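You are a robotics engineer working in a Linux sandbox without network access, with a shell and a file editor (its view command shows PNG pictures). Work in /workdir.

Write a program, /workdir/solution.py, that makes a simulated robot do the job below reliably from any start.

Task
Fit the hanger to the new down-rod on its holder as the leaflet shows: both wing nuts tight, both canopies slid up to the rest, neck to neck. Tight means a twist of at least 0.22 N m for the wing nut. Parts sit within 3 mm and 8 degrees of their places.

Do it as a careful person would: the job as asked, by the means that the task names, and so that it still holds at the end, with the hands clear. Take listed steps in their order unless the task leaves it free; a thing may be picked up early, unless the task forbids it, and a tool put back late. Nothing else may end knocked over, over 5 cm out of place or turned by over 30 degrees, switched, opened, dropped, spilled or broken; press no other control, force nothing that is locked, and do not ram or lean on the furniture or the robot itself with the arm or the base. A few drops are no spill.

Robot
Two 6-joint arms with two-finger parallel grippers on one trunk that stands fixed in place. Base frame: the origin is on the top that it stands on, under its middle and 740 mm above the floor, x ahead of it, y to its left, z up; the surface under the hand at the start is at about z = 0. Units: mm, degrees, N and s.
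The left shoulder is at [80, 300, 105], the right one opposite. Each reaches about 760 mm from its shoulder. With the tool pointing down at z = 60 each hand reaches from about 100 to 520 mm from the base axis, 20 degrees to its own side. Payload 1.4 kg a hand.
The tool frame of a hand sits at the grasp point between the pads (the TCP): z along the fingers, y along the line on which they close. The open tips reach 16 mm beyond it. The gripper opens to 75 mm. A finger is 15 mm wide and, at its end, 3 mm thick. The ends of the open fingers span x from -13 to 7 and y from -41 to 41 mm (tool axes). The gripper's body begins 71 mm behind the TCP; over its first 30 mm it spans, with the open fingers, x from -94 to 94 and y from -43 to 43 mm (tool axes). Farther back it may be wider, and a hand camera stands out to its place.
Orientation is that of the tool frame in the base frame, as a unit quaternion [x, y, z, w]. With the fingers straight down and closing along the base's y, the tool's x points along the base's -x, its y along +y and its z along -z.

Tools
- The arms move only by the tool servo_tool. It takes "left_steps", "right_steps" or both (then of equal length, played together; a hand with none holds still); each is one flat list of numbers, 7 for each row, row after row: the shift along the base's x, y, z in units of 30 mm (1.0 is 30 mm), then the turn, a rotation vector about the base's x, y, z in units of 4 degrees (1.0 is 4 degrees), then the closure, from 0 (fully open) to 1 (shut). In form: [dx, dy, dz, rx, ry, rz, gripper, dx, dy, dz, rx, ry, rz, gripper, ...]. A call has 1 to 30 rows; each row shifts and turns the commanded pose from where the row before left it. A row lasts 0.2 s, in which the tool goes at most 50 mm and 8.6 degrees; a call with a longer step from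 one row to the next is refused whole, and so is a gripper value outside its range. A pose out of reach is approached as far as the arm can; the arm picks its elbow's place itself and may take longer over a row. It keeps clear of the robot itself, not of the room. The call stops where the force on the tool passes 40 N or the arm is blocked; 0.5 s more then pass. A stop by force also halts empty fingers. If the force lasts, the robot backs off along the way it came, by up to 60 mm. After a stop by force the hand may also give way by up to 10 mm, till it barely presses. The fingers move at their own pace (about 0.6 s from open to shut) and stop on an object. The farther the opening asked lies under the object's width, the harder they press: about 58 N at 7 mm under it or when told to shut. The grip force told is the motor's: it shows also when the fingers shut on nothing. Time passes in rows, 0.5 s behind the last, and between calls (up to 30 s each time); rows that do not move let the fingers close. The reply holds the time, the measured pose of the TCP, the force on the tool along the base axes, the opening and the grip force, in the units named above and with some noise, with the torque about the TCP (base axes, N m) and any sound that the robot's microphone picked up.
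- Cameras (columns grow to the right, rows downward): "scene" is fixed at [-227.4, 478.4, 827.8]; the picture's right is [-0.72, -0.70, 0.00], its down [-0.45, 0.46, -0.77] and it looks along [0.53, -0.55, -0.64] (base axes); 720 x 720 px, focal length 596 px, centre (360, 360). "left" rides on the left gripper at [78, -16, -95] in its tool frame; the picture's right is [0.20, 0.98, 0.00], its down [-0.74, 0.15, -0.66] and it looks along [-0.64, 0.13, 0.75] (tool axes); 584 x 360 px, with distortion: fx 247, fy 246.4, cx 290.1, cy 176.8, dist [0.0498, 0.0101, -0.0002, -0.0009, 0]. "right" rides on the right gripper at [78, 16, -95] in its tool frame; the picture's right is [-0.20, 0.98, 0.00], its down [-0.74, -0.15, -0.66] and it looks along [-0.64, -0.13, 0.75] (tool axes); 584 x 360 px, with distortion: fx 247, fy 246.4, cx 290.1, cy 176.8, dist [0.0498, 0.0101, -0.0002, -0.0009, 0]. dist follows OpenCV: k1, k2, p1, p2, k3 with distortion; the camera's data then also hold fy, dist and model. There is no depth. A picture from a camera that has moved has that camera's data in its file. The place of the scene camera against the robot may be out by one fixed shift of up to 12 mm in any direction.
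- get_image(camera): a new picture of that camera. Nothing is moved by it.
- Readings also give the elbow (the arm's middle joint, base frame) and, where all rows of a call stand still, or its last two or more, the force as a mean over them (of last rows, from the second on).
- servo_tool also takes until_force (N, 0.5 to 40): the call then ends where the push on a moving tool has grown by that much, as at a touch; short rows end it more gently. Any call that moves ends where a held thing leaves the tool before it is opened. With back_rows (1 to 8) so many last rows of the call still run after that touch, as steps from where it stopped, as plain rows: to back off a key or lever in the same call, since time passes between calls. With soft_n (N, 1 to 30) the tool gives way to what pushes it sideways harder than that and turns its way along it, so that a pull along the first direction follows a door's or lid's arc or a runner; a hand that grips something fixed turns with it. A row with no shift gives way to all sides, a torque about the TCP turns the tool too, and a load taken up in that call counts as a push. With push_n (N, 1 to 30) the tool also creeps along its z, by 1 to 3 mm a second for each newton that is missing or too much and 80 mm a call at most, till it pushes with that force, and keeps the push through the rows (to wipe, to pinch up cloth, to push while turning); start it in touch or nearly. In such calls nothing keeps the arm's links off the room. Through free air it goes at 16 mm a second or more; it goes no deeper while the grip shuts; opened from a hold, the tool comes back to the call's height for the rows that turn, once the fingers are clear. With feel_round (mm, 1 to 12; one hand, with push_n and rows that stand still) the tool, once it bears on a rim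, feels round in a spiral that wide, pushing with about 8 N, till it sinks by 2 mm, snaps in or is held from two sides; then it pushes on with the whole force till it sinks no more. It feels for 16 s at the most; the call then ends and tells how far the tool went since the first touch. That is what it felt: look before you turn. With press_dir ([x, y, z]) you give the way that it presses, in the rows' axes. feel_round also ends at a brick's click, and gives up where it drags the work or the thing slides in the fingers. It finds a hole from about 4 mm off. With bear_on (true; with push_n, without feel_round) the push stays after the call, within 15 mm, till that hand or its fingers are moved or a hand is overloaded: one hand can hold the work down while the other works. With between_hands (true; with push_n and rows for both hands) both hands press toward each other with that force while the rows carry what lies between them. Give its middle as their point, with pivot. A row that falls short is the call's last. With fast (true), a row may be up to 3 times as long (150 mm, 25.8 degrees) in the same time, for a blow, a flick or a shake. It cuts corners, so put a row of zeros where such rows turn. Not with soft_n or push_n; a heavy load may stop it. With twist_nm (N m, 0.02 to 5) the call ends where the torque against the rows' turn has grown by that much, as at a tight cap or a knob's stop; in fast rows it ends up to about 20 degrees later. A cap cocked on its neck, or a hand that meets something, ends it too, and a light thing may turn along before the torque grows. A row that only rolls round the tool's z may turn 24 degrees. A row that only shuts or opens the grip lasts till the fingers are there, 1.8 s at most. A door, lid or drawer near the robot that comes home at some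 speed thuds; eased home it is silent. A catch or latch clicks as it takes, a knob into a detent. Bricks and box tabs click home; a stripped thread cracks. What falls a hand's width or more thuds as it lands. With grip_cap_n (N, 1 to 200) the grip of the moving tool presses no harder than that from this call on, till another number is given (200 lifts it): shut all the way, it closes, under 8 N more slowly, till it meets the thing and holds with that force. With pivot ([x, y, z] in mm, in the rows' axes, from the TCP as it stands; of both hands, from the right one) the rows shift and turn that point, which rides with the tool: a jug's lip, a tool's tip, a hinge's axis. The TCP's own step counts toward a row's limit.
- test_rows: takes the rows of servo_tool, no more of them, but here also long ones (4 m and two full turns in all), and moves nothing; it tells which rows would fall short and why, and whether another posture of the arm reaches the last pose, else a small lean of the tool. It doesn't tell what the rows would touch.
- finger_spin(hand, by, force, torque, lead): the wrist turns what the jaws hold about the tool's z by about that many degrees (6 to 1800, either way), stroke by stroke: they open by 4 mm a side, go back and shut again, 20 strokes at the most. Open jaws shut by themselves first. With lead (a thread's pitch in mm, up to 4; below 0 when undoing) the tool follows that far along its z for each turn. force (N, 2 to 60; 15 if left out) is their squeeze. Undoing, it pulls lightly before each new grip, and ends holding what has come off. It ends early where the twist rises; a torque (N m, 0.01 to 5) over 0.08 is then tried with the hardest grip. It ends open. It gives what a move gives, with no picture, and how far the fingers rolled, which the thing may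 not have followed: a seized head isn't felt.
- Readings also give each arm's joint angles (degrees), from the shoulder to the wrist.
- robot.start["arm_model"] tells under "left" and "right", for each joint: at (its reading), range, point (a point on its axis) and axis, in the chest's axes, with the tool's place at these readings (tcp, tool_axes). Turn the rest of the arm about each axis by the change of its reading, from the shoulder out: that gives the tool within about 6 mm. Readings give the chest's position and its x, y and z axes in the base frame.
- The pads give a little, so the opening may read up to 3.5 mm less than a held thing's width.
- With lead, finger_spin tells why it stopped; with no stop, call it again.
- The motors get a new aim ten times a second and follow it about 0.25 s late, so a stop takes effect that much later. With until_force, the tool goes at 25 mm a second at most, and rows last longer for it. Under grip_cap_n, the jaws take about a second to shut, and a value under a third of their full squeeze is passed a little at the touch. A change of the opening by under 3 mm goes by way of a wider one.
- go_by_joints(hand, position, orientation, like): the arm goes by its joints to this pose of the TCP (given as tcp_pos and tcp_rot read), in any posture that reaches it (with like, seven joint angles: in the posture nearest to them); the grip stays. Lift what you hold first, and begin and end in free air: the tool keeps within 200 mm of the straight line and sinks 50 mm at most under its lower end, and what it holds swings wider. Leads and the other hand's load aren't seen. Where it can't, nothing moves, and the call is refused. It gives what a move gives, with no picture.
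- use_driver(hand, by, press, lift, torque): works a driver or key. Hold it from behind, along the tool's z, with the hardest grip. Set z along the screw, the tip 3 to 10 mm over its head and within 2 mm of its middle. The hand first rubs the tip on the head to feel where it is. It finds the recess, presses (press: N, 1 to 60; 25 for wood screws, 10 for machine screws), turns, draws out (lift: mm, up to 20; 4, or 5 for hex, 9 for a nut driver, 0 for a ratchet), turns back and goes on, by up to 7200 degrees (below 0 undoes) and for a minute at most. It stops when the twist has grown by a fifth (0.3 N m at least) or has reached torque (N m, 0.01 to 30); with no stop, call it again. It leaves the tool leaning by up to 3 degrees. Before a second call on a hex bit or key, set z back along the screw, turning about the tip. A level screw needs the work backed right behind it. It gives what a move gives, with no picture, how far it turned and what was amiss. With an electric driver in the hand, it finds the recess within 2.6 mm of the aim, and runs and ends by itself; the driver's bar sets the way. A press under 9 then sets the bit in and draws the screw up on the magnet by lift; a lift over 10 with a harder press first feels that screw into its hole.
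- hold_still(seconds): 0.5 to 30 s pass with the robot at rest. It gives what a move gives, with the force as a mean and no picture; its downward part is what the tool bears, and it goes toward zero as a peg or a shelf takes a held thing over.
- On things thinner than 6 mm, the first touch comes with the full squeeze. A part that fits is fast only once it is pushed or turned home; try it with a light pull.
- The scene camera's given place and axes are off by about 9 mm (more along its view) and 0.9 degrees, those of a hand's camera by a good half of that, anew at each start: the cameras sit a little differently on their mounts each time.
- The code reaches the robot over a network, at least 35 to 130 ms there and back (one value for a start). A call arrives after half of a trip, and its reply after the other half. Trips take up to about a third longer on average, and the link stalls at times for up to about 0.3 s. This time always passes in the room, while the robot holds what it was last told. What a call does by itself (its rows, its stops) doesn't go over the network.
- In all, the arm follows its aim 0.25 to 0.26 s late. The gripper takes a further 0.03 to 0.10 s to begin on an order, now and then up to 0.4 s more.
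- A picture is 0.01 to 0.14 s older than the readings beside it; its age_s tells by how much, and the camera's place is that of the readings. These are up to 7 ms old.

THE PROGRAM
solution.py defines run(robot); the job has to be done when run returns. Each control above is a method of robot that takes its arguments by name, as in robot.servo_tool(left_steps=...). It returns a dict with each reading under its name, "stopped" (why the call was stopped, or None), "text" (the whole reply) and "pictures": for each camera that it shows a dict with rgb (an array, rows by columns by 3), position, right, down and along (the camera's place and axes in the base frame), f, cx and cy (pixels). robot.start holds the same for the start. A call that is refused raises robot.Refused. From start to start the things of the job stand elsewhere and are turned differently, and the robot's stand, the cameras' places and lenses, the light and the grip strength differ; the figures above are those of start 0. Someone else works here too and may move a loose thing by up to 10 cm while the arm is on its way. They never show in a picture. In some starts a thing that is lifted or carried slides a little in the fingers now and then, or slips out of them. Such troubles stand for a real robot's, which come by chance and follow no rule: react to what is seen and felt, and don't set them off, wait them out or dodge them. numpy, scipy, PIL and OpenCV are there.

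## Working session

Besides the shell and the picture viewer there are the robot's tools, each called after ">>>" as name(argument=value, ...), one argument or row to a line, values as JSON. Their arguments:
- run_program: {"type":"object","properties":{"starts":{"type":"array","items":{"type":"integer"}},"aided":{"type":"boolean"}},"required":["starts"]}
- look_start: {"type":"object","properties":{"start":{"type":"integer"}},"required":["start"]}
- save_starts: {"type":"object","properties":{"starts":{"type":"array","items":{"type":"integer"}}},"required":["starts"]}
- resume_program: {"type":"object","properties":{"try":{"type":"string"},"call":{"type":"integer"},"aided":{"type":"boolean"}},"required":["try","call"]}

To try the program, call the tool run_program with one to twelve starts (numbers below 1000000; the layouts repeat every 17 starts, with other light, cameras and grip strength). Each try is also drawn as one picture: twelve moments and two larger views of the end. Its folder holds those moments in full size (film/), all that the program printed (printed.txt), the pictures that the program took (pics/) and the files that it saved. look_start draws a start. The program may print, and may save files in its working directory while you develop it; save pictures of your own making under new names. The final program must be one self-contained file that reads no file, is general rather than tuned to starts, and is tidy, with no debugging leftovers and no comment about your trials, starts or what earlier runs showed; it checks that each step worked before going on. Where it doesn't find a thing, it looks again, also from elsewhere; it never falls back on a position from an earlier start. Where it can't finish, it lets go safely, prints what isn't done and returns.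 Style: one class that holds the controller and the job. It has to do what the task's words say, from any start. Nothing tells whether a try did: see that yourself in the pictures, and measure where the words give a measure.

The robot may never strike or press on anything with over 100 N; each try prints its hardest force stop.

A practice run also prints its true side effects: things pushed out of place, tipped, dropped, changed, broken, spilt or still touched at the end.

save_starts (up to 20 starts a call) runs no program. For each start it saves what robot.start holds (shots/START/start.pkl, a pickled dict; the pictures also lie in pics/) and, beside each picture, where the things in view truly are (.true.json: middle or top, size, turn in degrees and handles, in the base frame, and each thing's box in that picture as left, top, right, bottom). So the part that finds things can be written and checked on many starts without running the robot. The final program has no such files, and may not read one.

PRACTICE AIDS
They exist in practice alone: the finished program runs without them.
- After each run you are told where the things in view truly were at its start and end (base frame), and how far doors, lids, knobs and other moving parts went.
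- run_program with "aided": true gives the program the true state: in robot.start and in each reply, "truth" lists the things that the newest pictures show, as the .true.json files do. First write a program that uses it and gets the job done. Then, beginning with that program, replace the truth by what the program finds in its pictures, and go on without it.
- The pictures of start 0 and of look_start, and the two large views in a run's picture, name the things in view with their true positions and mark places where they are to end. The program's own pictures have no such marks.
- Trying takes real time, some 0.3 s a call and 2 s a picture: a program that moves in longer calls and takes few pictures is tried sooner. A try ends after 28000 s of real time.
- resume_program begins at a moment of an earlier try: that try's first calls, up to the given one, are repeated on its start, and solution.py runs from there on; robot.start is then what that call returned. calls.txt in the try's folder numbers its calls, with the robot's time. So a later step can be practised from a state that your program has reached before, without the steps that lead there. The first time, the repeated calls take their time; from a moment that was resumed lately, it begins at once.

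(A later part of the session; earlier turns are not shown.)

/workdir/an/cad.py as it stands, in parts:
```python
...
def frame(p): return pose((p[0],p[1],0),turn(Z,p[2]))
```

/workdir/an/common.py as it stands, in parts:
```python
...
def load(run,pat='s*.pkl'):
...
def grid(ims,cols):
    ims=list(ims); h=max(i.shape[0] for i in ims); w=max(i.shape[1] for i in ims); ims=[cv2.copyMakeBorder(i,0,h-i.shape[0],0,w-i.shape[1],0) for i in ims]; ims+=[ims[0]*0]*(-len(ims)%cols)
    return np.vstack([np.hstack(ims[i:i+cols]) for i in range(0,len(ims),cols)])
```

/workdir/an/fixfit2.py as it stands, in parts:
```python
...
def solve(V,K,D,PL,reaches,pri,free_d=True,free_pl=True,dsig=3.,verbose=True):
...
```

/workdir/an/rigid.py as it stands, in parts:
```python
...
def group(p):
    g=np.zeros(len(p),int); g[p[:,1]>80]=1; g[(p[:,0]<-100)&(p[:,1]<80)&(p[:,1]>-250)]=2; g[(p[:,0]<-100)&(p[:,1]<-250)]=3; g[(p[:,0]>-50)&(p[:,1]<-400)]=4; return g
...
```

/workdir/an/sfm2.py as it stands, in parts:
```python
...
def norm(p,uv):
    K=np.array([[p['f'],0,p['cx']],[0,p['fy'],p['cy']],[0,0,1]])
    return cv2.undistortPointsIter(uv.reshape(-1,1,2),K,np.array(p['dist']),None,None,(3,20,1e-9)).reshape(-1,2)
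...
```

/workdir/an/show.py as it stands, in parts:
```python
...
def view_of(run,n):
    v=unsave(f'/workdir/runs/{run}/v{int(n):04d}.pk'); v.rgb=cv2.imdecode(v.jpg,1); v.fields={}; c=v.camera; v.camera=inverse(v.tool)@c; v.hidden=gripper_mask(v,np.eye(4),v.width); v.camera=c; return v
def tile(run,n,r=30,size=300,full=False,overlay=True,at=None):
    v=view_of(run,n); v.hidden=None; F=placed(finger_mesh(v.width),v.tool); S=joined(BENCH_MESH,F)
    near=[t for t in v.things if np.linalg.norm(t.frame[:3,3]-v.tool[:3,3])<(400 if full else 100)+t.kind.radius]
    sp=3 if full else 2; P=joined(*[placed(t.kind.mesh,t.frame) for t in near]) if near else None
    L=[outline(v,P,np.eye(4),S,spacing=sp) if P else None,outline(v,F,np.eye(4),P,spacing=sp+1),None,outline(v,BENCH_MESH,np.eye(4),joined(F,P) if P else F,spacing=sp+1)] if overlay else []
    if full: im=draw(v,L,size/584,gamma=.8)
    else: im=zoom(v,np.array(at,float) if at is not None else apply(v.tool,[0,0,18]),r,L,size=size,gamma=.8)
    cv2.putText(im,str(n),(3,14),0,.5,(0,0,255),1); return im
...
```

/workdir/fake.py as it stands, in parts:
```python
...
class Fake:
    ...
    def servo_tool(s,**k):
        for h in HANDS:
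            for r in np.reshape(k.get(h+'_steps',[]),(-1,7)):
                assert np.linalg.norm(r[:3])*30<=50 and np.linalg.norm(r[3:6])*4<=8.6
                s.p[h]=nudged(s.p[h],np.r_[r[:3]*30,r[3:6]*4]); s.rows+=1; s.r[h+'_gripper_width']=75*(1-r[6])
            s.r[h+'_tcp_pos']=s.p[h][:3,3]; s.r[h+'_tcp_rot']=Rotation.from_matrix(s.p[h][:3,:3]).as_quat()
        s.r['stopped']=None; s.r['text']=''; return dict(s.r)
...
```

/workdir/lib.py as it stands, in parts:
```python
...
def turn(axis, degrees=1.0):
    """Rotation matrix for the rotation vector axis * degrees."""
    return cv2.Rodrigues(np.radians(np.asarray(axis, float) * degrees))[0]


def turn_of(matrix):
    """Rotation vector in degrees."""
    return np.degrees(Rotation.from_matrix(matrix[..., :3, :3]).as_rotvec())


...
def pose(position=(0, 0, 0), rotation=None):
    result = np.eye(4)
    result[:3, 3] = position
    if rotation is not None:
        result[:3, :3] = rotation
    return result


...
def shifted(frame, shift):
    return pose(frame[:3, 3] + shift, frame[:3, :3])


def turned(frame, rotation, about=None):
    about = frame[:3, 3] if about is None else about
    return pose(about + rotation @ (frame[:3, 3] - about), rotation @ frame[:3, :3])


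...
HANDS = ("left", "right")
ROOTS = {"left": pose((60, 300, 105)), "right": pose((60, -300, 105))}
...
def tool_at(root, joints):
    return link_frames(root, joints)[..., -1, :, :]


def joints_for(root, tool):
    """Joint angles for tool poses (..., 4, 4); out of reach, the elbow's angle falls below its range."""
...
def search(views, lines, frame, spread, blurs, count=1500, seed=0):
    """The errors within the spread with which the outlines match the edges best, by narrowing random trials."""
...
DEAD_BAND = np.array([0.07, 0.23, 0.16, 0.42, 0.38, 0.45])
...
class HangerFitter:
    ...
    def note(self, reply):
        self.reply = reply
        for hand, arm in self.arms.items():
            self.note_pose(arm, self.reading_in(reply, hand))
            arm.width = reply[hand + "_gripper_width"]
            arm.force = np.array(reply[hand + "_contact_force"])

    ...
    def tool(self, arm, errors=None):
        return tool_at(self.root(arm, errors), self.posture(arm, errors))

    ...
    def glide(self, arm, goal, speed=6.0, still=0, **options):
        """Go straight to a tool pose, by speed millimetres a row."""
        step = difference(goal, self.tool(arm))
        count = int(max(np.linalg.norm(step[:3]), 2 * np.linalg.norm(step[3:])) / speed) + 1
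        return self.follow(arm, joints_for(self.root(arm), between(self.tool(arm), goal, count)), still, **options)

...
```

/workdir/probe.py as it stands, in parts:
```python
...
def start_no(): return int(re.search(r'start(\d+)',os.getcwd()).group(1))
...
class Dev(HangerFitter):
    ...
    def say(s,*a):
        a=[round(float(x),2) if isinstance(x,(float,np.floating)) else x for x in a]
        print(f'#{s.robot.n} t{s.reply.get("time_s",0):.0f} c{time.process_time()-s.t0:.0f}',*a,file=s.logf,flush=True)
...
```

```bash
cd /workdir/runs && grep -v 'gain\| look ' 019_start225/log.txt | cut -c1-150 | sed -n '17,60p'; cd ../an; python show.py 019_start225 $(grep 'try [0-3] ' ../runs/019_start225/log.txt | cut -d' ' -f1 | tr -d '#') 208 210 218 both r=22 s=200 c=6
```

```text
#98 t239 c75 CHECKPOINT bolt
#98 t239 c76 PLAN bolt left 0.62 False 7.8 [ 0.   0.  55.5] 0
#100 t254 c77   refine bolt True 0.85 39 [ 0.4  -0.06  0.03  0.03  0.01  0.09] [-237.89   67.17   20.98]
#102 t257 c77   refine bolt True 0.79 40 [-0.05 -0.02  0.04 -0.04  0.01 -0.07] [-237.87   67.11   21.02]
#107 t264 c78   grip True [((0.44), 30)] [ 0.26  0.03  0.21 -0.18 -0.58 -0.36] sd [0.47 0.21 0.53 0.6  1.09 1.35]
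#109 t268 c78   grip True [((0.69), 29)] [ 0.07 -0.01  0.06  0.01  0.17 -0.08] sd [0.46 0.19 0.52 0.57 1.05 1.31]
#111 t270 c78   grip True [((0.67), 27)] [-0.27  0.02 -0.23  0.01  0.42  0.03] sd [0.48 0.19 0.55 0.58 1.25 1.33]
#117 t277 c79   grip True [((0.6), 28)] [-0.11  0.03 -0.11  0.06  0.11  0.07] sd [0.48 0.22 0.54 0.61 1.2  1.39]
#117 t277 c79 try 0 3.26 depth 1.56 off 2.34
#119 t279 c79   grip True [((0.6), 28)] [-0.01 -0.   -0.01 -0.   -0.05 -0.02] sd [0.48 0.22 0.55 0.62 1.24 1.39]
#125 t286 c79   grip True [((0.59), 30)] [ 0.07 -0.04  0.07  0.04  0.06  0.06] sd [0.49 0.19 0.55 0.59 1.27 1.34]
#125 t286 c79 try 1 3.18 depth 1.66 off 4.23
#127 t287 c79   grip True [((0.59), 29)] [-0.03 -0.03  0.    0.02 -0.22  0.08] sd [0.49 0.2  0.55 0.58 1.27 1.35]
#130 t291 c80   grip True [((0.61), 29)] [-0.05  0.   -0.04  0.01  0.18  0.03] sd [0.48 0.2  0.54 0.58 1.18 1.35]
#130 t291 c80 try 2 2.74 depth 1.75 off 3.59
#132 t292 c80   grip True [((0.61), 28)] [ 0.01  0.01 -0.    0.03  0.04  0.04] sd [0.48 0.2  0.54 0.58 1.19 1.35]
#138 t299 c80   grip True [((0.58), 30)] [ 0.15  0.02  0.1  -0.11  0.07 -0.15] sd [0.5  0.2  0.55 0.58 1.28 1.33]
#138 t299 c80 try 3 2.7 depth 1.75 off 4.48
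#140 t301 c80   grip True [((0.58), 30)] [ 0.01 -0.    0.01 -0.   -0.   -0.01] sd [0.5  0.2  0.56 0.58 1.29 1.33]
#145 t307 c80   grip True [((0.58), 30)] [-0.01  0.   -0.01 -0.    0.01  0.01] sd [0.5  0.2  0.56 0.58 1.29 1.33]
#145 t307 c80 try 4 2.94 depth 1.64 off 3.55
#147 t309 c81   grip True [((0.57), 30)] [-0.   -0.    0.   -0.01 -0.1  -0.04] sd [0.5  0.2  0.56 0.59 1.3  1.34]
#153 t315 c81   grip True [((0.58), 30)] [-0.09 -0.04 -0.03  0.08 -0.19  0.13] sd [0.5  0.2  0.56 0.58 1.3  1.34]
#153 t315 c81 try 5 3.06 depth 1.62 off 4.75
#155 t317 c81   grip True [((0.55), 29)] [-0.09  0.03 -0.08  0.06 -0.1   0.07] sd [0.49 0.22 0.56 0.62 1.3  1.4 ]
#160 t324 c81   grip True [((0.56), 30)] [ 0.33 -0.    0.24 -0.17 -0.09 -0.3 ] sd [0.48 0.2  0.54 0.59 1.16 1.34]
#160 t324 c81 try 6 3.01 depth 1.43 off 2.0
#162 t326 c82   grip True [((0.65), 27)] [-0.21 -0.02 -0.15  0.11  0.05  0.23] sd [0.48 0.2  0.54 0.59 1.21 1.35]
#168 t334 c82   grip True [((0.63), 29)] [ 0.21  0.1   0.1  -0.16  0.5  -0.2 ] sd [0.5  0.21 0.55 0.59 1.25 1.33]
#168 t334 c82 try 7 3.12 depth 1.67 off 6.2
#170 t336 c82   grip True [((0.62), 29)] [-0.08 -0.06 -0.04  0.05 -0.03  0.05] sd [0.5  0.2  0.56 0.59 1.27 1.34]
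#176 t343 c82   grip True [((0.55), 30)] [-0.05  0.01 -0.03  0.03 -0.25  0.  ] sd [0.5  0.2  0.55 0.59 1.27 1.34]
#176 t343 c82 try 8 3.03 depth 1.58 off 1.94
#178 t345 c83   grip True [((0.53), 29)] [-0.15 -0.01 -0.1   0.12 -0.14  0.18] sd [0.51 0.22 0.56 0.62 1.3  1.4 ]
#183 t352 c83   grip True [((0.55), 29)] [-0.01 -0.04  0.01 -0.02  0.18  0.03] sd [0.51 0.23 0.57 0.62 1.33 1.4 ]
#183 t352 c83 try 9 3.74 depth 1.64 off 2.03
#185 t354 c83   grip True [((0.52), 29)] [-0.   -0.    0.    0.   -0.04  0.01] sd [0.51 0.23 0.57 0.62 1.33 1.4 ]
#191 t365 c83   grip True [((0.53), 29)] [ 0.02  0.07 -0.04 -0.05 -0.06 -0.12] sd [0.5  0.22 0.55 0.62 1.27 1.39]
#191 t365 c83 try 10 3.75 depth 1.2 off 2.55
#193 t367 c83   grip True [((0.56), 30)] [ 0.19 -0.11  0.2   0.01 -0.15  0.15] sd [0.48 0.2  0.54 0.58 1.17 1.31]
#199 t378 c84   grip True [((0.66), 27)] [-0.03  0.07 -0.06 -0.06  0.2  -0.15] sd [0.5  0.21 0.56 0.59 1.27 1.34]
#199 t378 c84 try 11 4.38 depth 1.36 off 4.28
#199 t378 c84 TROUBLE Trouble the bolt does not go onto its place
#202 t383 c84   grip True [((0.54), 30), ((0.57), 30)] [ 0.05  0.    0.07  0.   -0.45 -0.03] sd [0.47 0.2  0.53 0.58 1.1  1.33]
```

View /workdir/tmp/a.png

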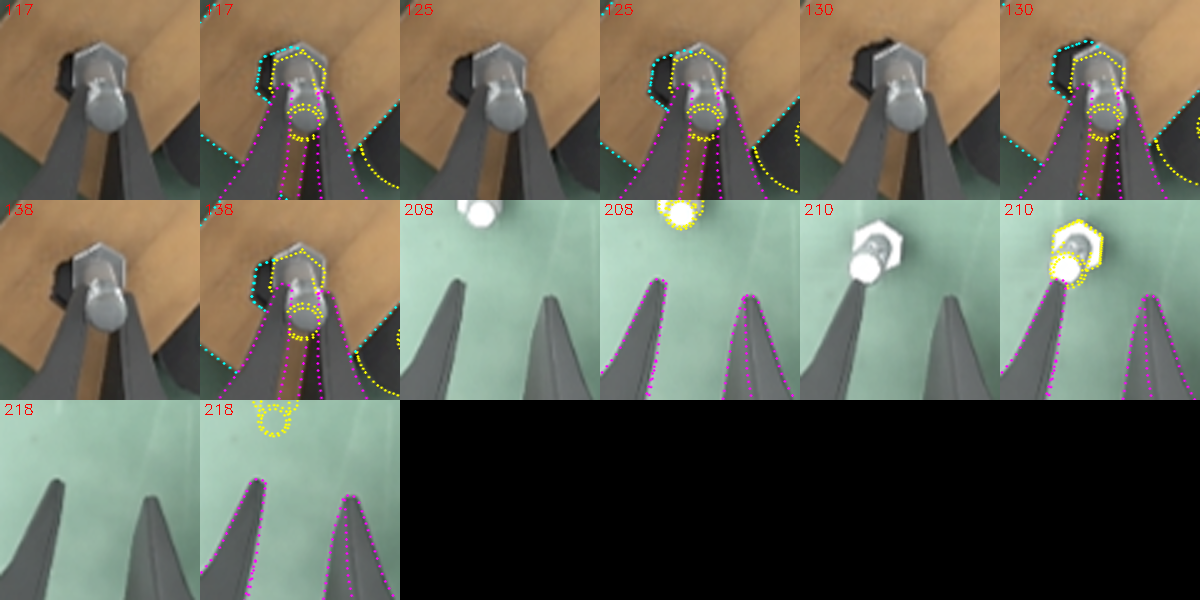

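```bash
cd /workdir/runs && awk '/^#133 /,/^#134 /' 019_start229/texts.txt | grep -v '^left_\|^right_\|^chest' | cut -c1-400; awk '/^#373 /,/^#374 /' 019_start234/texts.txt | grep -v '^right_\|^chest' | cut -c1-400; cat 019*/texts.txt | grep -v '^left_\|^right_\|^chest\|^#\|^time_s\|joints allow' | sed 's/[-0-9.]\+/N/g' | sort | uniq -c | sort -rn | cut -c1-260
```

```text
#133 servo_tool {'left_steps': 29}
time_s: 297.2
left hand out of reach, approached as far as the arm can: row 8 (row 8: the arm can't take that pose from this posture; short by 11.0 mm and 3.0 degrees)
left joints allow a turn about the tool's z of: [50.0, 0.0]
#134 servo_tool {'left_steps': 2}
#373 servo_tool {'left_steps': 30}
time_s: 643.4
left_tcp_pos: [399.6, 348.6, 92.2]
left_tcp_rot: [-0.137, 0.987, -0.039, 0.069]
left_contact_force: [2.6, 0.4, 0.6]
left_torque: [0.06, 0.03, -0.05]
left_gripper_width: 12.9
left_gripper_force: 0.1
left_joint angles: [-11.2, 18.2, 0.0, 90.2, 63.9, 85.0, 4.9]
left_elbow: [161.5, 319.2, 356.3]
left joints allow a turn about the tool's z of: [130.0, -110.0]
stopped in row 18 (left hand): the held thing left the tool; the commanded pose is now the measured one
#374 servo_tool {'left_steps': 2}
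      1 stopped in row N (left hand): the torque grew by the amount asked; the commanded pose is now the measured one
      1 stopped in row N (left hand): the held thing left the tool; the commanded pose is now the measured one
      1 left hand out of reach, approached as far as the arm can: row N (row N: the arm can't take that pose from this posture; short by N mm and N degrees)
```

```bash
cd /workdir/runs && grep -v 'gain\| look ' 019_start235/log.txt | cut -c1-150 | awk '/STEP the lower/,0' | head -48; cd ../an; python show.py 019_start235 $(grep ' grip ' ../runs/019_start235/log.txt | cut -d' ' -f1 | tr -d '#' | tail -9 | sed -n '1p;4p;9p') both r=60 s=400 c=3
```

```text
#153 t358 c111 STEP the lower strap
#153 t358 c111 CHECKPOINT strap
#153 t358 c111 PLAN strap left 0.96 False 26.0 [  0.  -32.   41.5] 0
#155 t362 c112   refine strap True 0.87 249 [ 0.12 -0.02  1.08  0.93 -0.24  0.27] [-155.19 -145.29   12.59]
#157 t364 c112   refine strap True 0.85 263 [ 0.03 -0.11 -0.07 -0.06  0.02 -0.03] [-155.27 -145.35   12.53]
#163 t372 c112   grip True [((0.88), 207)] [ 0.01  0.04  1.3   0.14 -1.46  0.4 ] sd [0.11 0.07 0.25 0.61 0.43 0.22]
#165 t378 c112   grip True [((0.84), 205)] [ 0.58  0.22 -1.04 -0.25  1.04 -0.22] sd [0.1  0.08 0.25 0.64 0.49 0.24]
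#167 t380 c113   grip True [((0.88), 206)] [ 0.   -0.01 -0.    0.06 -0.21  0.06] sd [0.1  0.07 0.24 0.64 0.43 0.23]
#173 t387 c113   grip True [((0.82), 206)] [-0.01 -0.01 -0.06 -0.02  0.17 -0.07] sd [0.1  0.07 0.27 0.64 0.51 0.23]
#173 t387 c113 try 0 -0.83 depth 5.57 off 0.97
#174 t389 c113 down 12 [-0.23 -0.97  0.86]
#175 t390 c113 down 19 [0.23 0.78 0.14]
#176 t391 c113 down 26 [ 0.17 -0.19  1.44]
#177 t393 c113 down 33 [ 1.1   0.22 -0.53]
#178 t394 c113 down 37.5 [ 1.31  1.06 -3.  ]
#180 t396 c113   grip True [((0.84), 204)] [-0.06  0.01  0.17 -0.06  0.17 -0.  ] sd [0.1  0.07 0.25 0.64 0.49 0.23]
#181 t397 c113 down 37.5 [-1.25 -0.57 -3.91]
#183 t398 c113   grip True [((0.84), 204)] [ 0.02  0.02  0.07  0.04 -0.16  0.05] sd [0.1  0.08 0.25 0.64 0.49 0.23]
#184 t400 c113 down 37.5 [-0.67  0.3  -3.07]
#186 t402 c114   grip True [((0.85), 204)] [ 0.   -0.03 -0.08 -0.02  0.19 -0.02] sd [0.1  0.07 0.25 0.64 0.46 0.22]
#187 t403 c114 down 37.5 [ 0.2   0.93 -2.89]
#189 t404 c114   grip True [((0.82), 206)] [ 0.   -0.02 -0.05 -0.01  0.05 -0.02] sd [0.1  0.07 0.26 0.64 0.49 0.23]
#190 t406 c114 down 37.5 [-0.45 -0.24 -2.92]
#190 t406 c114 TROUBLE Trouble the strap jams
#191 t407 c114 Traceback (most recent call last):
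  File "/workdir/lib.py", line 2217, in do_step
    if self.fit_part(kind, targets):
       ~~~~~~~~~~~~~^^^^^^^^^^^^^^^
  File "/workdir/lib.py", line 2172, in fit_part
    self.slide_home(plan, 5)
    ~~~~~~~~~~~~~~~^^^^^^^^^
  File "/workdir/lib.py", line 2044, in slide_home
    raise Trouble(f"the {thing.kind.name} jams")
lib.Trouble: the strap jams

During handling of the above exception, another exception occurred:

Traceback (most recent call last):
  File "solution.py", line 10, in run
    name,kind,targets=STEPS[s.step]; s.say('STEP',name); s.do_step(kind,targets); s.step+=1
                                                         ~~~~~~~~~^^^^^^^^^^^^^^
  File "/workdir/lib.py", line 2223, in do_step
    self.recover(trouble)
    ~~~~~~~~~~~~^^^^^^^^^
  File "/workdir/lib.py", line 2205, in recover
    self.lay_aside(arm)
    ~~~~~~~~~~~~~~^^^^^
  File "/workdir/lib.py", line 2193, in lay_aside
```

View /workdir/tmp/a.png

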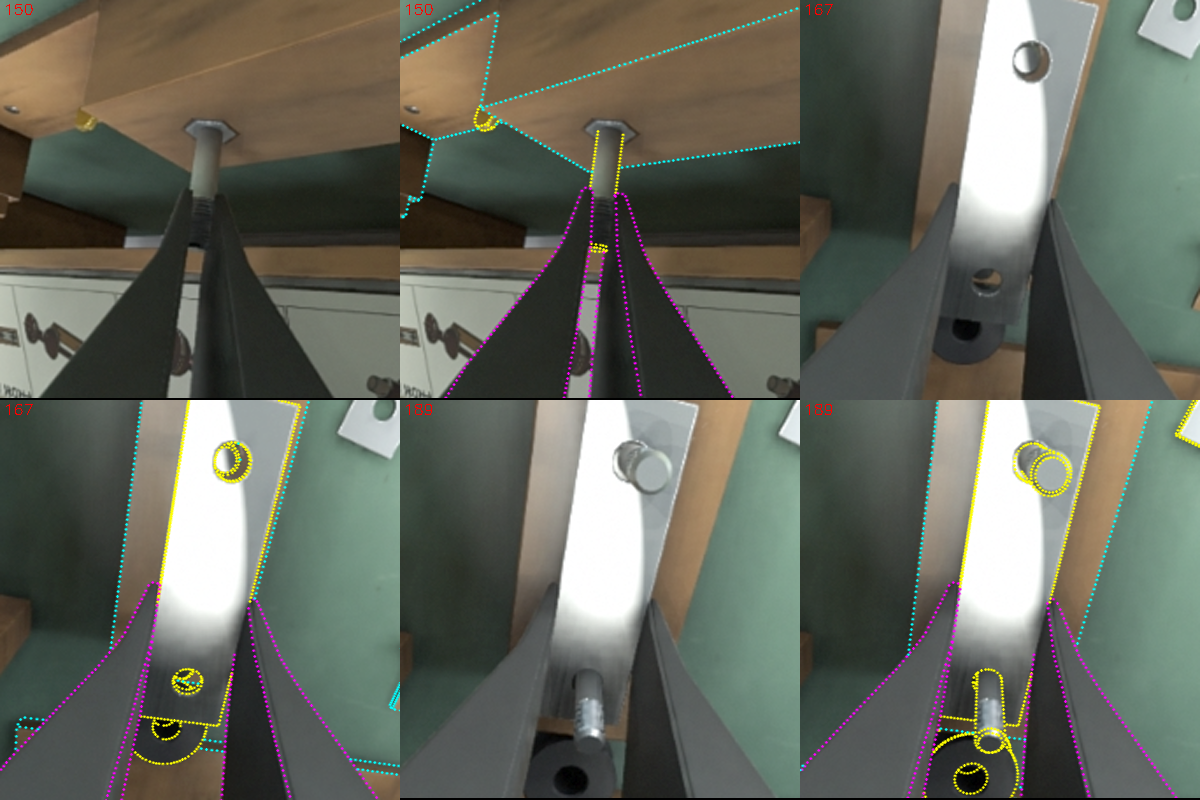

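```bash
cd /workdir/runs && grep -v 'gain\| look ' 019_start237/log.txt | cut -c1-150 | awk '/STEP the inner bolt/,0' | sed -n '1,62p' | grep -v 'grip.*\[ *-\?0\.[01][0-9]\? *-\?0\.[01][0-9]\? *-\?0\.[01]'; cd ../an; python show.py 019_start237 $(grep ' grip ' ../runs/019_start237/log.txt | cut -d' ' -f1 | tr -d '#' | awk '$1<233' | tail -6 | sed -n '1p;3p;6p') both r=60 s=400 c=3
```

```text
#128 t299 c87 STEP the inner bolt
#128 t299 c87 CHECKPOINT bolt
#128 t299 c87 PLAN bolt left 0.72 False 7.8 [  0.  -64.   55.5] 0
#130 t304 c88   refine bolt True 0.9 33 [-0.06 -0.43 -0.02 -0.01 -0.02  0.56] [ 47.91 280.78  20.91]
#132 t307 c88   refine bolt True 0.77 46 [-0.07  0.14 -0.02 -0.06 -0.08  0.15] [ 47.96 280.79  20.89]
#138 t314 c88   grip True [((0.53), 23)] [-0.2   0.1  -0.19 -0.05  0.32 -0.05] sd [0.46 0.19 0.54 0.58 1.18 1.32]
#147 t327 c89   grip True [((0.56), 25)] [ 0.1   0.    0.06 -0.05  0.29 -0.02] sd [0.44 0.19 0.52 0.58 0.98 1.33]
#147 t327 c89 try 0 1.16 depth 4.27 off 0.82
#148 t328 c89 down 6.5 [-1.24 -1.04 -1.23]
#149 t328 c90 home 5.5 (np.float64(4.5954160331337945), np.float64(1.01065283250456))
#152 t332 c90   refine bolt True 0.88 8 [ 0.15 -0.1   0.01  0.05  0.01 -0.  ] [  0.13 -64.09  55.5 ]
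#152 t332 c90   refine bolt True 0.92 17 [ 0.    0.12  0.01 -0.13 -0.01 -0.  ] [ 0.08 -0.14 55.51]
#152 t332 c90   refine bolt True 0.88 8 [ 0.03 -0.08  0.    0.1   0.02 -0.  ] [  0.16 -64.15  55.5 ]
#152 t332 c90 STEP the lower strap
#152 t332 c90 CHECKPOINT strap
#152 t332 c91 PLAN strap left 0.71 False 26.0 [  0.  -32.   41.5] 0
#154 t337 c91   refine strap True 0.97 233 [ 0.81 -0.23 -0.81 -0.09 -0.01 -0.09] [-86.24 -17.21   0.5 ]
#156 t339 c91   refine strap True 0.94 257 [ 0.14 -0.04 -0.14 -0.14 -0.05 -0.03] [-86.22 -17.28   0.37]
#162 t347 c92   grip True [((0.92), 209)] [ 0.57  0.19  0.65  0.03 -0.14  0.3 ] sd [0.1  0.08 0.28 0.64 0.37 0.17]
#164 t353 c92   grip True [((0.9), 208)] [-0.05  0.    0.08 -0.05 -0.29 -0.06] sd [0.1  0.08 0.28 0.64 0.37 0.17]
#172 t362 c93 try 0 4.44 depth -0.97 off 4.48
#174 t364 c93   grip True [((0.87), 211)] [ 0.05 -0.06 -0.67  0.02 -1.62  0.15] sd [0.09 0.08 0.29 0.65 0.42 0.19]
#180 t370 c93   grip True [((0.87), 209)] [ 0.02  0.07  0.57  0.01  1.55 -0.19] sd [0.1  0.08 0.28 0.65 0.44 0.18]
#180 t370 c93 try 1 2.71 depth 0.34 off 5.31
#182 t372 c93   grip True [((0.84), 209)] [ 0.06 -0.03 -0.22 -0.09  0.53 -0.02] sd [0.1  0.08 0.29 0.65 0.45 0.18]
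#188 t379 c94   grip True [((0.89), 210)] [-0.12  0.01  0.29  0.07 -0.52 -0.02] sd [0.1  0.07 0.28 0.65 0.41 0.18]
#188 t379 c94 try 2 3.57 depth 0.51 off 5.22
#190 t381 c94   grip True [((0.86), 211)] [ 0.06 -0.05 -0.76  0.01 -1.53  0.19] sd [0.09 0.08 0.29 0.65 0.43 0.19]
#195 t386 c94   grip True [((0.87), 211)] [-0.16  0.06  0.92  0.07  0.61 -0.18] sd [0.09 0.08 0.29 0.65 0.47 0.19]
#195 t386 c94 try 3 4.69 depth -0.35 off 11.08
#197 t388 c94   grip True [((0.85), 210)] [ 0.19 -0.01 -0.39 -0.09  0.76 -0.05] sd [0.09 0.08 0.29 0.65 0.46 0.18]
#203 t395 c94   grip True [((0.89), 212)] [-0.18  0.    0.43  0.05 -0.55  0.05] sd [0.09 0.08 0.28 0.65 0.43 0.18]
#203 t395 c94 try 4 3.92 depth 1.74 off 3.28
#211 t404 c95   grip True [((0.86), 211)] [ 0.    0.01  0.03  0.02 -0.18  0.  ] sd [0.09 0.07 0.29 0.65 0.44 0.18]
#211 t404 c95 try 5 2.47 depth 0.7 off 7.78
#217 t410 c95 try 6 -0.62 depth 6.34 off 3.44
#218 t411 c95 down 12 [ 0.54 -0.09  1.1 ]
#219 t413 c95 down 19 [-0.57 -0.13 -0.37]
#220 t414 c95 down 26 [-0.08 -0.04 -1.06]
#221 t416 c95 down 33 [-0.15  1.55 -3.78]
#223 t417 c96   grip True [((0.86), 208)] [ 0.16 -0.03 -0.23 -0.05  0.57 -0.1 ] sd [0.1  0.07 0.29 0.65 0.45 0.17]
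#224 t419 c96 down 34.22 [-0.58  1.41 -4.73]
#227 t422 c96 down 34.48 [-0.02  2.74 -4.65]
#229 t423 c96   grip True [((0.85), 211)] [ 0.16 -0.04 -0.31 -0.03 -0.42 -0.06] sd [0.09 0.07 0.29 0.65 0.46 0.18]
#230 t425 c96 down 34.83 [-0.12  1.91 -5.41]
#232 t427 c96   grip True [((0.83), 212)] [-0.14  0.04  0.38  0.08  0.02 -0.01] sd [0.09 0.08 0.31 0.66 0.54 0.19]
#233 t428 c96 down 34.43 [-0.64  2.08 -4.67]
#233 t428 c96 TROUBLE Trouble the strap jams
#237 t439 c98   grip True [((0.9), 213)] [ 0.17 -0.07 -0.46 -0.07 -0.18  0.06] sd [0.09 0.07 0.29 0.66 0.48 0.18]
#241 t445 c99   refine strap True 0.93 228 [ 0.03  1.51 -0.    0.11  0.01 -0.24] [-259.97 -178.52    1.29]
#241 t445 c99 CHECKPOINT strap
#241 t445 c99 PLAN strap left 0.49 False 26.0 [  0.  -32.   41.5] 0
#243 t448 c99   refine strap True 0.93 180 [ 0.12 -0.24 -0.1  -0.31 -0.04  0.01] [-259.97 -178.59    1.27]
```

View /workdir/tmp/a.png

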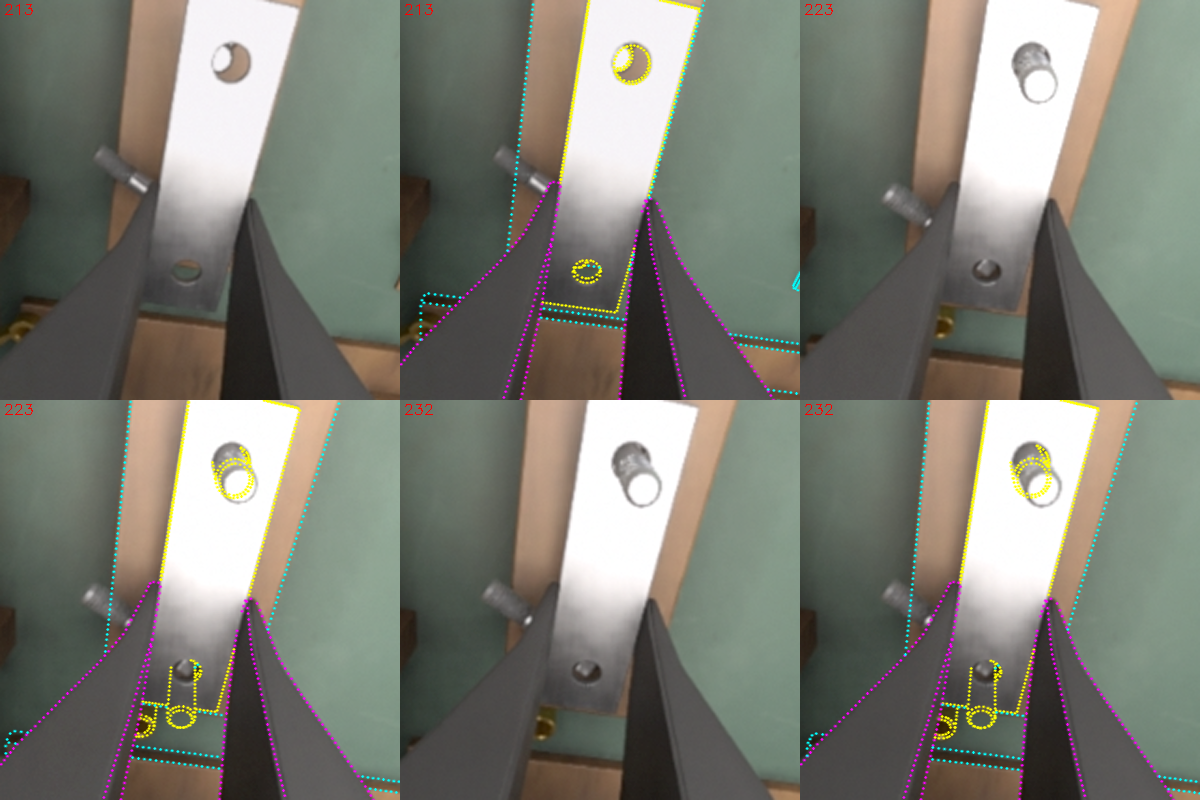

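```bash
cd /workdir/an && grep ' look \|grip\|try' ../runs/019_start237/log.txt | awk -F'[# ]' '$2>=164 && $2<=180' | cut -c1-140; python - <<'EOF'
from show import *
ims=[]
for n in (166,172,174,180):
    for at in ((0,0,76),(0,-64,76)):
        ims+=[tile('019_start237',n,14,200,False,ov,at) for ov in (0,1)]
cv2.imwrite('/workdir/tmp/a.png',grid(ims,4))
for n in (166,172,174,180):
    v=view_of('019_start237',n); print(n,v.tool[:3,3],v.tool[:3,2],v.load.thing.frame[:3,3],turn_of(v.load.thing.frame@pose(rotation=turn(Z,-90))))
EOF
awk '/^#166 /,/^#173 /' ../runs/019_start237/texts.txt | grep 'left_tcp_pos\|^#\|left_contact\|left_joint'
```

```text
#164 t353 c92 look l 1 0.84 318 0.85
#164 t353 c92   grip True [((0.9), 208)] [-0.05  0.    0.08 -0.05 -0.29 -0.06] sd [0.1  0.08 0.28 0.64 0.37 0.17]
#166 t355 c92 look l 1 0.84 354 0.66
#166 t355 c92   grip True [((0.87), 208)] [-0.02 -0.02  0.04  0.05 -0.25  0.01] sd [0.1  0.08 0.29 0.65 0.4  0.18]
#172 t362 c93 look l 1 0.83 387 0.72
#172 t362 c93   grip True [((0.9), 210)] [ 0.09 -0.04 -0.06 -0.01 -0.62 -0.12] sd [0.1  0.08 0.28 0.64 0.41 0.18]
#172 t362 c93 try 0 4.44 depth -0.97 off 4.48
#174 t364 c93 look l 1 0.81 362 0.67
#174 t364 c93   grip True [((0.87), 211)] [ 0.05 -0.06 -0.67  0.02 -1.62  0.15] sd [0.09 0.08 0.29 0.65 0.42 0.19]
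#180 t370 c93 look l 1 0.8 379 0.78
#180 t370 c93   grip True [((0.87), 209)] [ 0.02  0.07  0.57  0.01  1.55 -0.19] sd [0.1  0.08 0.28 0.65 0.44 0.18]
#180 t370 c93 try 1 2.71 depth 0.34 off 5.31
166 [ -1.83 -21.31  99.45] [ 0.   -0.13 -0.99] [ -1.98 -31.03  82.2 ] [ -0.35  -1.16 179.93]
172 [  2.52 -25.28  95.23] [ 0.02 -0.17 -0.99] [  2.59 -35.78  78.39] [   1.42   -1.62 -179.65]
174 [ -1.32 -21.35  98.93] [-0.   -0.15 -0.99] [ -1.46 -31.48  82.7 ] [ -0.    -2.59 179.82]
180 [ -1.   -25.9   91.92] [ 0.01 -0.22 -0.98] [ -1.05 -37.2   75.7 ] [   0.69   -5.52 -179.76]
```

View /workdir/tmp/a.png

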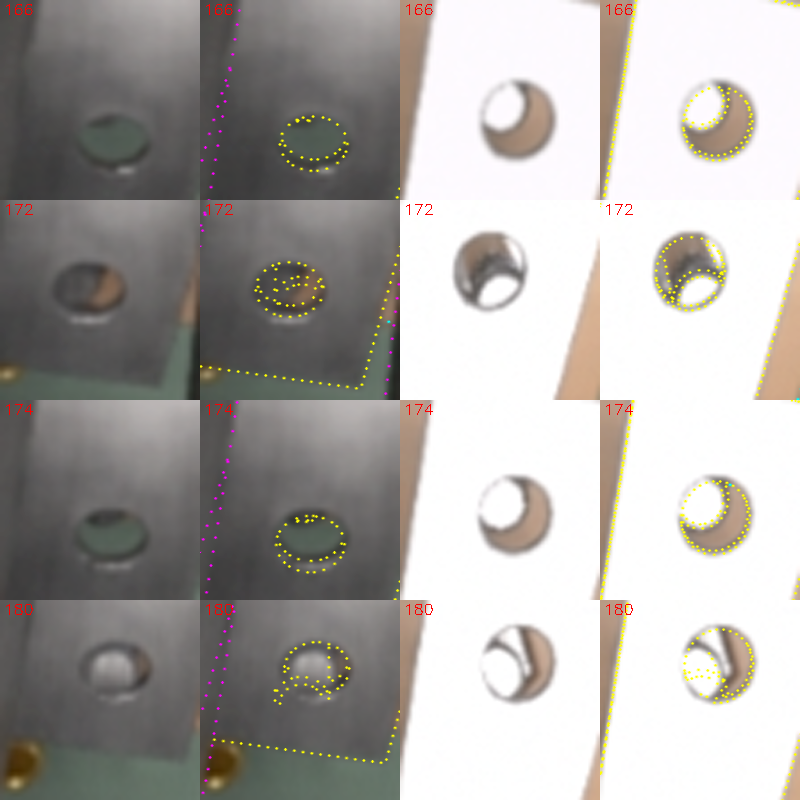

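```bash
cd /workdir/an && cat > trace.py <<'EOF'
import sys,re,ast,numpy as np
sys.path.insert(0,'/workdir')
from lib import *
np.set_printoptions(linewidth=200,suppress=True,precision=2)
run,a,b=sys.argv[1],int(sys.argv[2]),int(sys.argv[3]); h=sys.argv[4] if len(sys.argv)>4 else 'left'
for blk in open(f'/workdir/runs/{run}/texts.txt').read().split('\n#'):
    n=int(blk.lstrip('#').split()[0])
    if a<=n<=b:
        g=lambda k:np.array(ast.literal_eval(re.search(f'{h}_{k}: (.*)',blk).group(1)))
        T=pose(g('tcp_pos'),Rotation.from_quat(g('tcp_rot')).as_matrix())
        print(n,blk.split('\n')[0].split(' ',2)[2][:44],g('tcp_pos'),joints_for(ROOTS[h],T),g('contact_force'),g('torque'),g('gripper_width'),'STOP' if 'stopped' in blk else '')
EOF
python trace.py 019_start237 163 195
```

```text
163 {'left_steps': 27} [459.9 193.1 114.9] [ -6.03  26.99  75.06  75.33   7.27 -98.23] [-0.9 -0.5  0.8] [ 0.03 -0.07  0.01] 25.0 
165 {'left_steps': 6} [459.7 193.4  98.6] [ -5.96  27.38  78.17  72.19   7.33 -97.65] [-0.6  0.   1. ] [0.06 0.07 0.04] 25.0 
167 {'left_steps': 3} [460.8 193.3  97. ] [ -5.8   27.52  78.43  71.67   7.73 -97.59] [ 0.7 -1.3  1.2] [0.05 0.04 0.03] 25.0 
168 {'left_steps': 3} [458.4 193.5  94.4] [ -5.61  27.66  78.91  71.76   8.22 -97.36] [-1.3  0.1  0.7] [ 0.09 -0.09  0.06] 25.0 
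169 {'left_steps': 3} [458.8 191.   96.5] [ -6.1   27.61  78.43  71.97   7.85 -97.37] [ 3.2 -0.1  1.5] [-0.07  0.02  0.01] 25.0 
170 {'left_steps': 3} [459.7 192.8  95.2] [ -5.77  27.69  78.64  71.67   8.01 -97.46] [-0.5 -1.5  1.1] [ 0.05  0.02 -0.01] 25.0 
171 {'left_steps': 6} [463.2 189.4  93.7] [ -5.55  27.67  79.53  69.82   9.71 -97.34] [ 2.9 -0.1  9.8] [ 0.31  0.02 -0.02] 25.0 
173 {'left_steps': 5} [459.9 193.2  98.1] [ -5.45  27.71  78.12  72.16   8.68 -96.9 ] [-2.7  0.3 -0.8] [-0.03 -0.02  0.07] 25.0 
175 {'left_steps': 3} [460.4 192.5  95.2] [ -4.63  27.48  79.82  70.34  11.03 -96.24] [2.6 0.6 4.2] [0.19 0.05 0.06] 25.0 
176 {'left_steps': 3} [458.7 191.8  96. ] [ -4.9   27.35  79.7   70.83  10.64 -96.4 ] [-5.3  0.4 -1.9] [-0.03 -0.06 -0.01] 25.0 
177 {'left_steps': 3} [458.5 192.   94.4] [ -5.03  27.49  79.73  70.78  10.24 -96.26] [0.3 0.6 2.3] [ 0.04  0.05 -0.01] 25.0 
178 {'left_steps': 3} [459.3 191.5  95.3] [ -5.07  27.41  79.68  70.65  10.3  -96.41] [4.7 0.3 2.4] [ 0.14  0.05 -0.04] 25.0 
179 {'left_steps': 6} [459.9 188.7  90.6] [ -4.72  27.22  81.63  68.41  12.22 -96.32] [2.  0.2 5.9] [-0.14  0.05  0.  ] 25.0 
181 {'left_steps': 5} [457.7 191.1  96.4] [ -5.83  27.49  78.79  71.86   8.53 -96.95] [-5.   0.3 -3. ] [-0.03 -0.04 -0.07] 25.0 
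183 {'left_steps': 3} [458.5 194.   95. ] [ -5.48  27.56  78.96  71.66   8.36 -96.99] [-6.3  0.6 -1.9] [-0.03 -0.05  0.  ] 25.0 
184 {'left_steps': 3} [460.2 191.9  96.6] [ -5.85  27.3   78.96  71.1    8.11 -97.01] [4.9 0.  0.5] [-0.05  0.05 -0.02] 25.0 
185 {'left_steps': 3} [460.1 194.8  95.2] [ -5.43  27.46  79.03  71.23   8.15 -96.97] [-1.6 -0.8 -1. ] [ 0.06 -0.04  0.02] 25.0 
186 {'left_steps': 3} [459.  192.2  95.5] [ -5.8   27.58  78.79  71.64   8.18 -97.24] [-3.5  0.8 -1.1] [ 0.05 -0.05 -0.04] 25.0 
187 {'left_steps': 6} [463.7 187.8  92.4] [ -5.81  27.44  80.17  68.85   9.57 -97.08] [-1.2  0.   4.3] [-0.1  -0.02  0.04] 25.0 
189 {'left_steps': 5} [458.2 195.1  97.3] [ -5.13  27.55  78.58  72.21   8.88 -96.72] [-4.8  0.1 -1.7] [-0.03 -0.05  0.04] 25.0 
191 {'left_steps': 3} [459.2 193.8  94.6] [ -4.73  27.66  79.45  71.12  10.34 -96.68] [-1.9 -0.2  2.4] [0.14 0.01 0.01] 25.0 
192 {'left_steps': 3} [459.7 192.   95.5] [ -5.    27.4   79.64  70.67  10.29 -96.67] [ 6.6 -0.7  2.5] [0.04 0.05 0.05] 25.0 
193 {'left_steps': 3} [459.5 191.4  95.1] [ -5.05  27.49  79.63  70.68  10.38 -96.55] [-0.4  1.1  2. ] [0.07 0.04 0.04] 25.0 
194 {'left_steps': 6} [467.9 185.9  92.7] [ -5.41  27.24  80.98  66.91  11.17 -96.7 ] [ 0.8 -0.6  5.6] [ 0.08 -0.01 -0.05] 25.0 
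```

```bash
cd /workdir/runs && for d in 018_start212 019*; do echo -n "$d: "; awk '/ PLAN /{printf "| %s ",$5} / try /{printf "(%s %s %s) ",$6,$8,$10}' $d/log.txt | cut -c1-1150; echo; done; head -c 600 019_start237/calls.txt
```

```text
018_start212: | bolt (3.37 -0.12 2.24) (3.14 0.74 2.49) (2.09 1.84 0.82) (2.1 1.81 1.07) (3.7 0.35 2.51) (3.2 0.75 3.36) (3.97 0.21 2.23) (3.05 0.69 3.99) (3.2 0.64 2.31) (2.88 0.51 3.23) (3.12 0.57 1.95) (2.43 1.34 1.38) | bolt (2.78 0.88 1.71) (2.7 0.83 2.69) (2.71 1.0 2.12) (2.68 0.89 3.2) (1.9 1.91 0.42) (3.05 0.76 2.48) (3.25 0.54 2.76) (3.18 0.72 3.91) (3.48 0.6 2.7) (2.97 0.81 1.64) (2.87 0.81 2.17) (2.9 0.68 2.27) | bolt (1.7 2.11 1.88) (1.62 2.02 2.32) (0.46 3.07 0.62) | bolt (-1.27 5.86 1.09) | strap (3.84 -0.5 5.6) (3.43 -0.46 3.77) (-0.05 4.21 1.02) | bush (-1.73 6.64 0.69) | rod (-2.64 10.47 2.93) | reel (-1.51 5.2 1.76) | strap (-0.12 5.33 1.71) | washer (-0.72 4.97 0.96) | washer 

019_start221: | bolt (-0.23 5.14 0.71) | bolt (0.0 3.49 1.65) | strap (0.84 4.25 0.75) | bush (0.34 4.62 0.74) | rod (0.02 1.88 2.14) (0.39 1.1 3.98) (0.68 0.93 3.87) (0.38 1.09 3.08) (0.89 0.97 3.53) (1.16 0.76 2.37) (1.04 1.46 4.77) (-0.69 11.26 2.48) | reel | reel | reel 

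019_start222: | bolt (-0.1 4.74 0.28) | bolt (3.65 0.02 1.7) (1.31 3.26 0.61) | strap (0.01 4.8 1.78) | bush (-2.1 7.16 0.65) | rod (-3.01 6.58 3.83) (-0.89 4.23 3.0) | reel | reel (-0.75 5.11 1.71) | strap (-2.03 5.31 0.81) | washer | washer 

019_start225: | bolt (3.26 1.56 2.34) (3.18 1.66 4.23) (2.74 1.75 3.59) (2.7 1.75 4.48) (2.94 1.64 3.55) (3.06 1.62 4.75) (3.01 1.43 2.0) (3.12 1.67 6.2) (3.03 1.58 1.94) (3.74 1.64 2.03) (3.75 1.2 2.55) (4.38 1.36 4.28) | bolt | bolt 

019_start229: | bolt (-0.72 5.38 0.54) | bolt 

019_start234: | bolt (1.74 2.25 1.87) (1.57 2.36 3.45) (-0.81 5.15 0.62) | bolt (-0.53 4.76 0.57) | strap (3.86 -0.61 3.88) (-0.52 4.45 1.56) | bush (-0.49 4.46 1.06) | rod (-0.84 5.36 1.3) | reel (0.16 4.48 2.18) | strap (2.11 0.7 0.55) (-2.47 6.08 1.58) | washer (-1.22 5.81 1.12) | washer | washer (5.21 -1.2 4.7) (5.2 -1.13 4.24) (5.45 -1.48 2.82) (4.97 -1.23 5.14) (1.44 1.98 1.7) (4.64 -1.01 4.97) (1.39 2.47 0.89) (3.59 -0.18 5.53) (-0.43 4.55 0.68) | wing (1.52 1.45 0.84) | wing (-0.22 2.28 2.03) (0.74 1.98 1.82) (0.22 2.35 2.12) (1.07 2.14 1.35) (2.65 -0.04 0.37) (1.2 1.8 1.68) (0.67 2.23 2.32) (1.86 0.27 1.35) (2.24 0.56 1.92) (2.84 0.22 0.71) (0.27 2.34 2.05) (1.86 0.6 1.16) | wing (0.77 1.95 0.56) | canopy 

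019_start235: | bolt (0.13 4.33 0.47) | bolt (-0.06 6.21 1.12) | strap (-0.83 5.57 0.97) 

019_start237: | bolt (0.23 5.46 1.39) | bolt (1.16 4.27 0.82) | strap (4.44 -0.97 4.48) (2.71 0.34 5.31) (3.57 0.51 5.22) (4.69 -0.35 11.08) (3.92 1.74 3.28) (2.47 0.7 7.78) (-0.62 6.34 3.44) | strap (2.72 0.66 6.39) (2.85 0.13 5.66) (2.69 0.78 4.45) (2.85 1.06 5.83) (2.86 1.08 5.59) (2.74 0.31 6.51) (2.9 0.63 4.61) (3.07 0.45 5.77) (2.85 0.8 6.37) (3.23 1.3 3.81) (3.29 0.46 4.42) (3.13 1.11 5.93) | strap (-0.63 5.23 2.9) 

1 0.1 s get_image
2 9.9 s servo_tool
3 10.0 s get_image
4 10.1 s get_image
5 11.4 s servo_tool
6 11.5 s get_image
7 11.6 s get_image
8 12.9 s servo_tool
9 13.0 s get_image
10 13.1 s get_image
11 14.4 s servo_tool
12 14.5 s get_image
13 14.6 s get_image
14 21.7 s servo_tool
15 22.7 s servo_tool
16 22.7 s get_image
17 25.8 s servo_tool
18 25.9 s get_image
19 34.2 s servo_tool
20 34.3 s get_image
21 39.1 s servo_tool
22 39.1 s get_image
23 46.4 s servo_tool
24 47.4 s servo_tool
25 48.4 s servo_tool
26 48.5 s get_image
27 53.5 s servo_tool
28 53.6 s get_image
29 59.0 s servo_tool
30 59.0 s get_ima
```

```bash
cd /workdir && cp solution.py drive.py && cat > solution.py <<'EOF'
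import sys; sys.path.insert(0,'/workdir')
from probe import *
import traceback
def creep(s,arm,goal,rows,still=2,hold=0.2,gain=1.0,only=None):
    q=arm.joints; T=tool_at(ROOTS[arm.name],q); J=(tool_at(ROOTS[arm.name],q+0.01*np.eye(6)[:3])[:,:3,3]-T[:3,3]).T/0.01
    dq=np.zeros(6); dq[:3]=np.linalg.solve(J,goal-T[:3,3]); lever=np.r_[np.linalg.norm(J,axis=0),1,1,1]
    dq[[0,2]]*=gain
    way=np.sign(dq)*(np.abs(dq)*lever>hold)
    if only is not None: way*=only
    aims=[q+way*DEAD_BAND+np.abs(way)*dq*(k+1)/rows for k in range(rows)]
    s.send(arm,tool_at(ROOTS[arm.name],np.array(aims)),still)
def run(robot):
    s=Dev(robot); k=start_no(); s.errors[:]=0; rng=np.random.default_rng(k); D=[]; arm=s.arms[HANDS[k%2]]; h=arm.name
    s.joint_errors=lambda *a,**k:np.zeros(6)
    s.tool=lambda arm,e=None:arm.reading
    s.posture=lambda arm,e=None:arm.joints
    import lib; lib.BASE_PLAY=0
    def rec(tag,goal=None):
        D.append(dict(tag=tag,q=arm.joints,aim=joints_for(ROOTS[h],arm.aim),goal=goal,T=arm.reading,f=s.reply.get(h+'_mean force',s.reply[h+'_contact_force']),tq=s.reply[h+'_torque'],hand=h)); pickle.dump(D,open('D.pk','wb'))
    send=s.send
    try:
        home=shifted(arm.reading,-14*Z); s.glide(arm,home,still=3)
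        for tag,row,opt in (('zero',[0]*6,{}),('shift',[0,0,.02/30,0,0,0],{}),('rot',[0,0,0,0,.01/4,0],{}),('pivot',[0,0,0,0,.002/4,0],dict(pivot=[-320,0,0]))):
            for n in range(6):
                s.note(s.robot.servo_tool(**{h+'_steps':[x*(-1)**n for x in row]+[0]+[0]*21},**opt)); rec(tag)
        for n in range(24):
            if n==12: home=turned(home,turn(Z,30*(1-2*(k%2)))@turn(Y,-12)); s.glide(arm,shifted(home,13*Z))
            arm.bias[:]=0; G=shifted(home,np.r_[rng.uniform(-3,3,2),0]); g=G[:3,3]
            s.glide(arm,shifted(G,np.r_[rng.uniform(-1,1,2),16]),still=1)
            s.glide(arm,shifted(G,5*Z),still=3); rec('hover',g+5*Z)
            if n%3==0:
                s.glide(arm,shifted(G,-1*Z),speed=1.5,still=2); rec('A',g-Z)
            else:
                for m in range(4):
                    creep(s,arm,g+2.5*Z,1+(m==0),gain=[1,.7][n%3-1]); rec(f'B{n%3}_{m}',g+2.5*Z)
                    if np.linalg.norm((arm.reading[:3,3]-g)[:2])<.35: break
                rec('Bend',g+2.5*Z)
                creep(s,arm,g-Z,2,only=np.eye(6)[1]); rec('C',g-Z)
                creep(s,arm,g-3*Z,1,only=np.eye(6)[1]); rec('C2',g-3*Z)
    except Exception: s.say(traceback.format_exc())
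EOF
```

```text
(no output)
```

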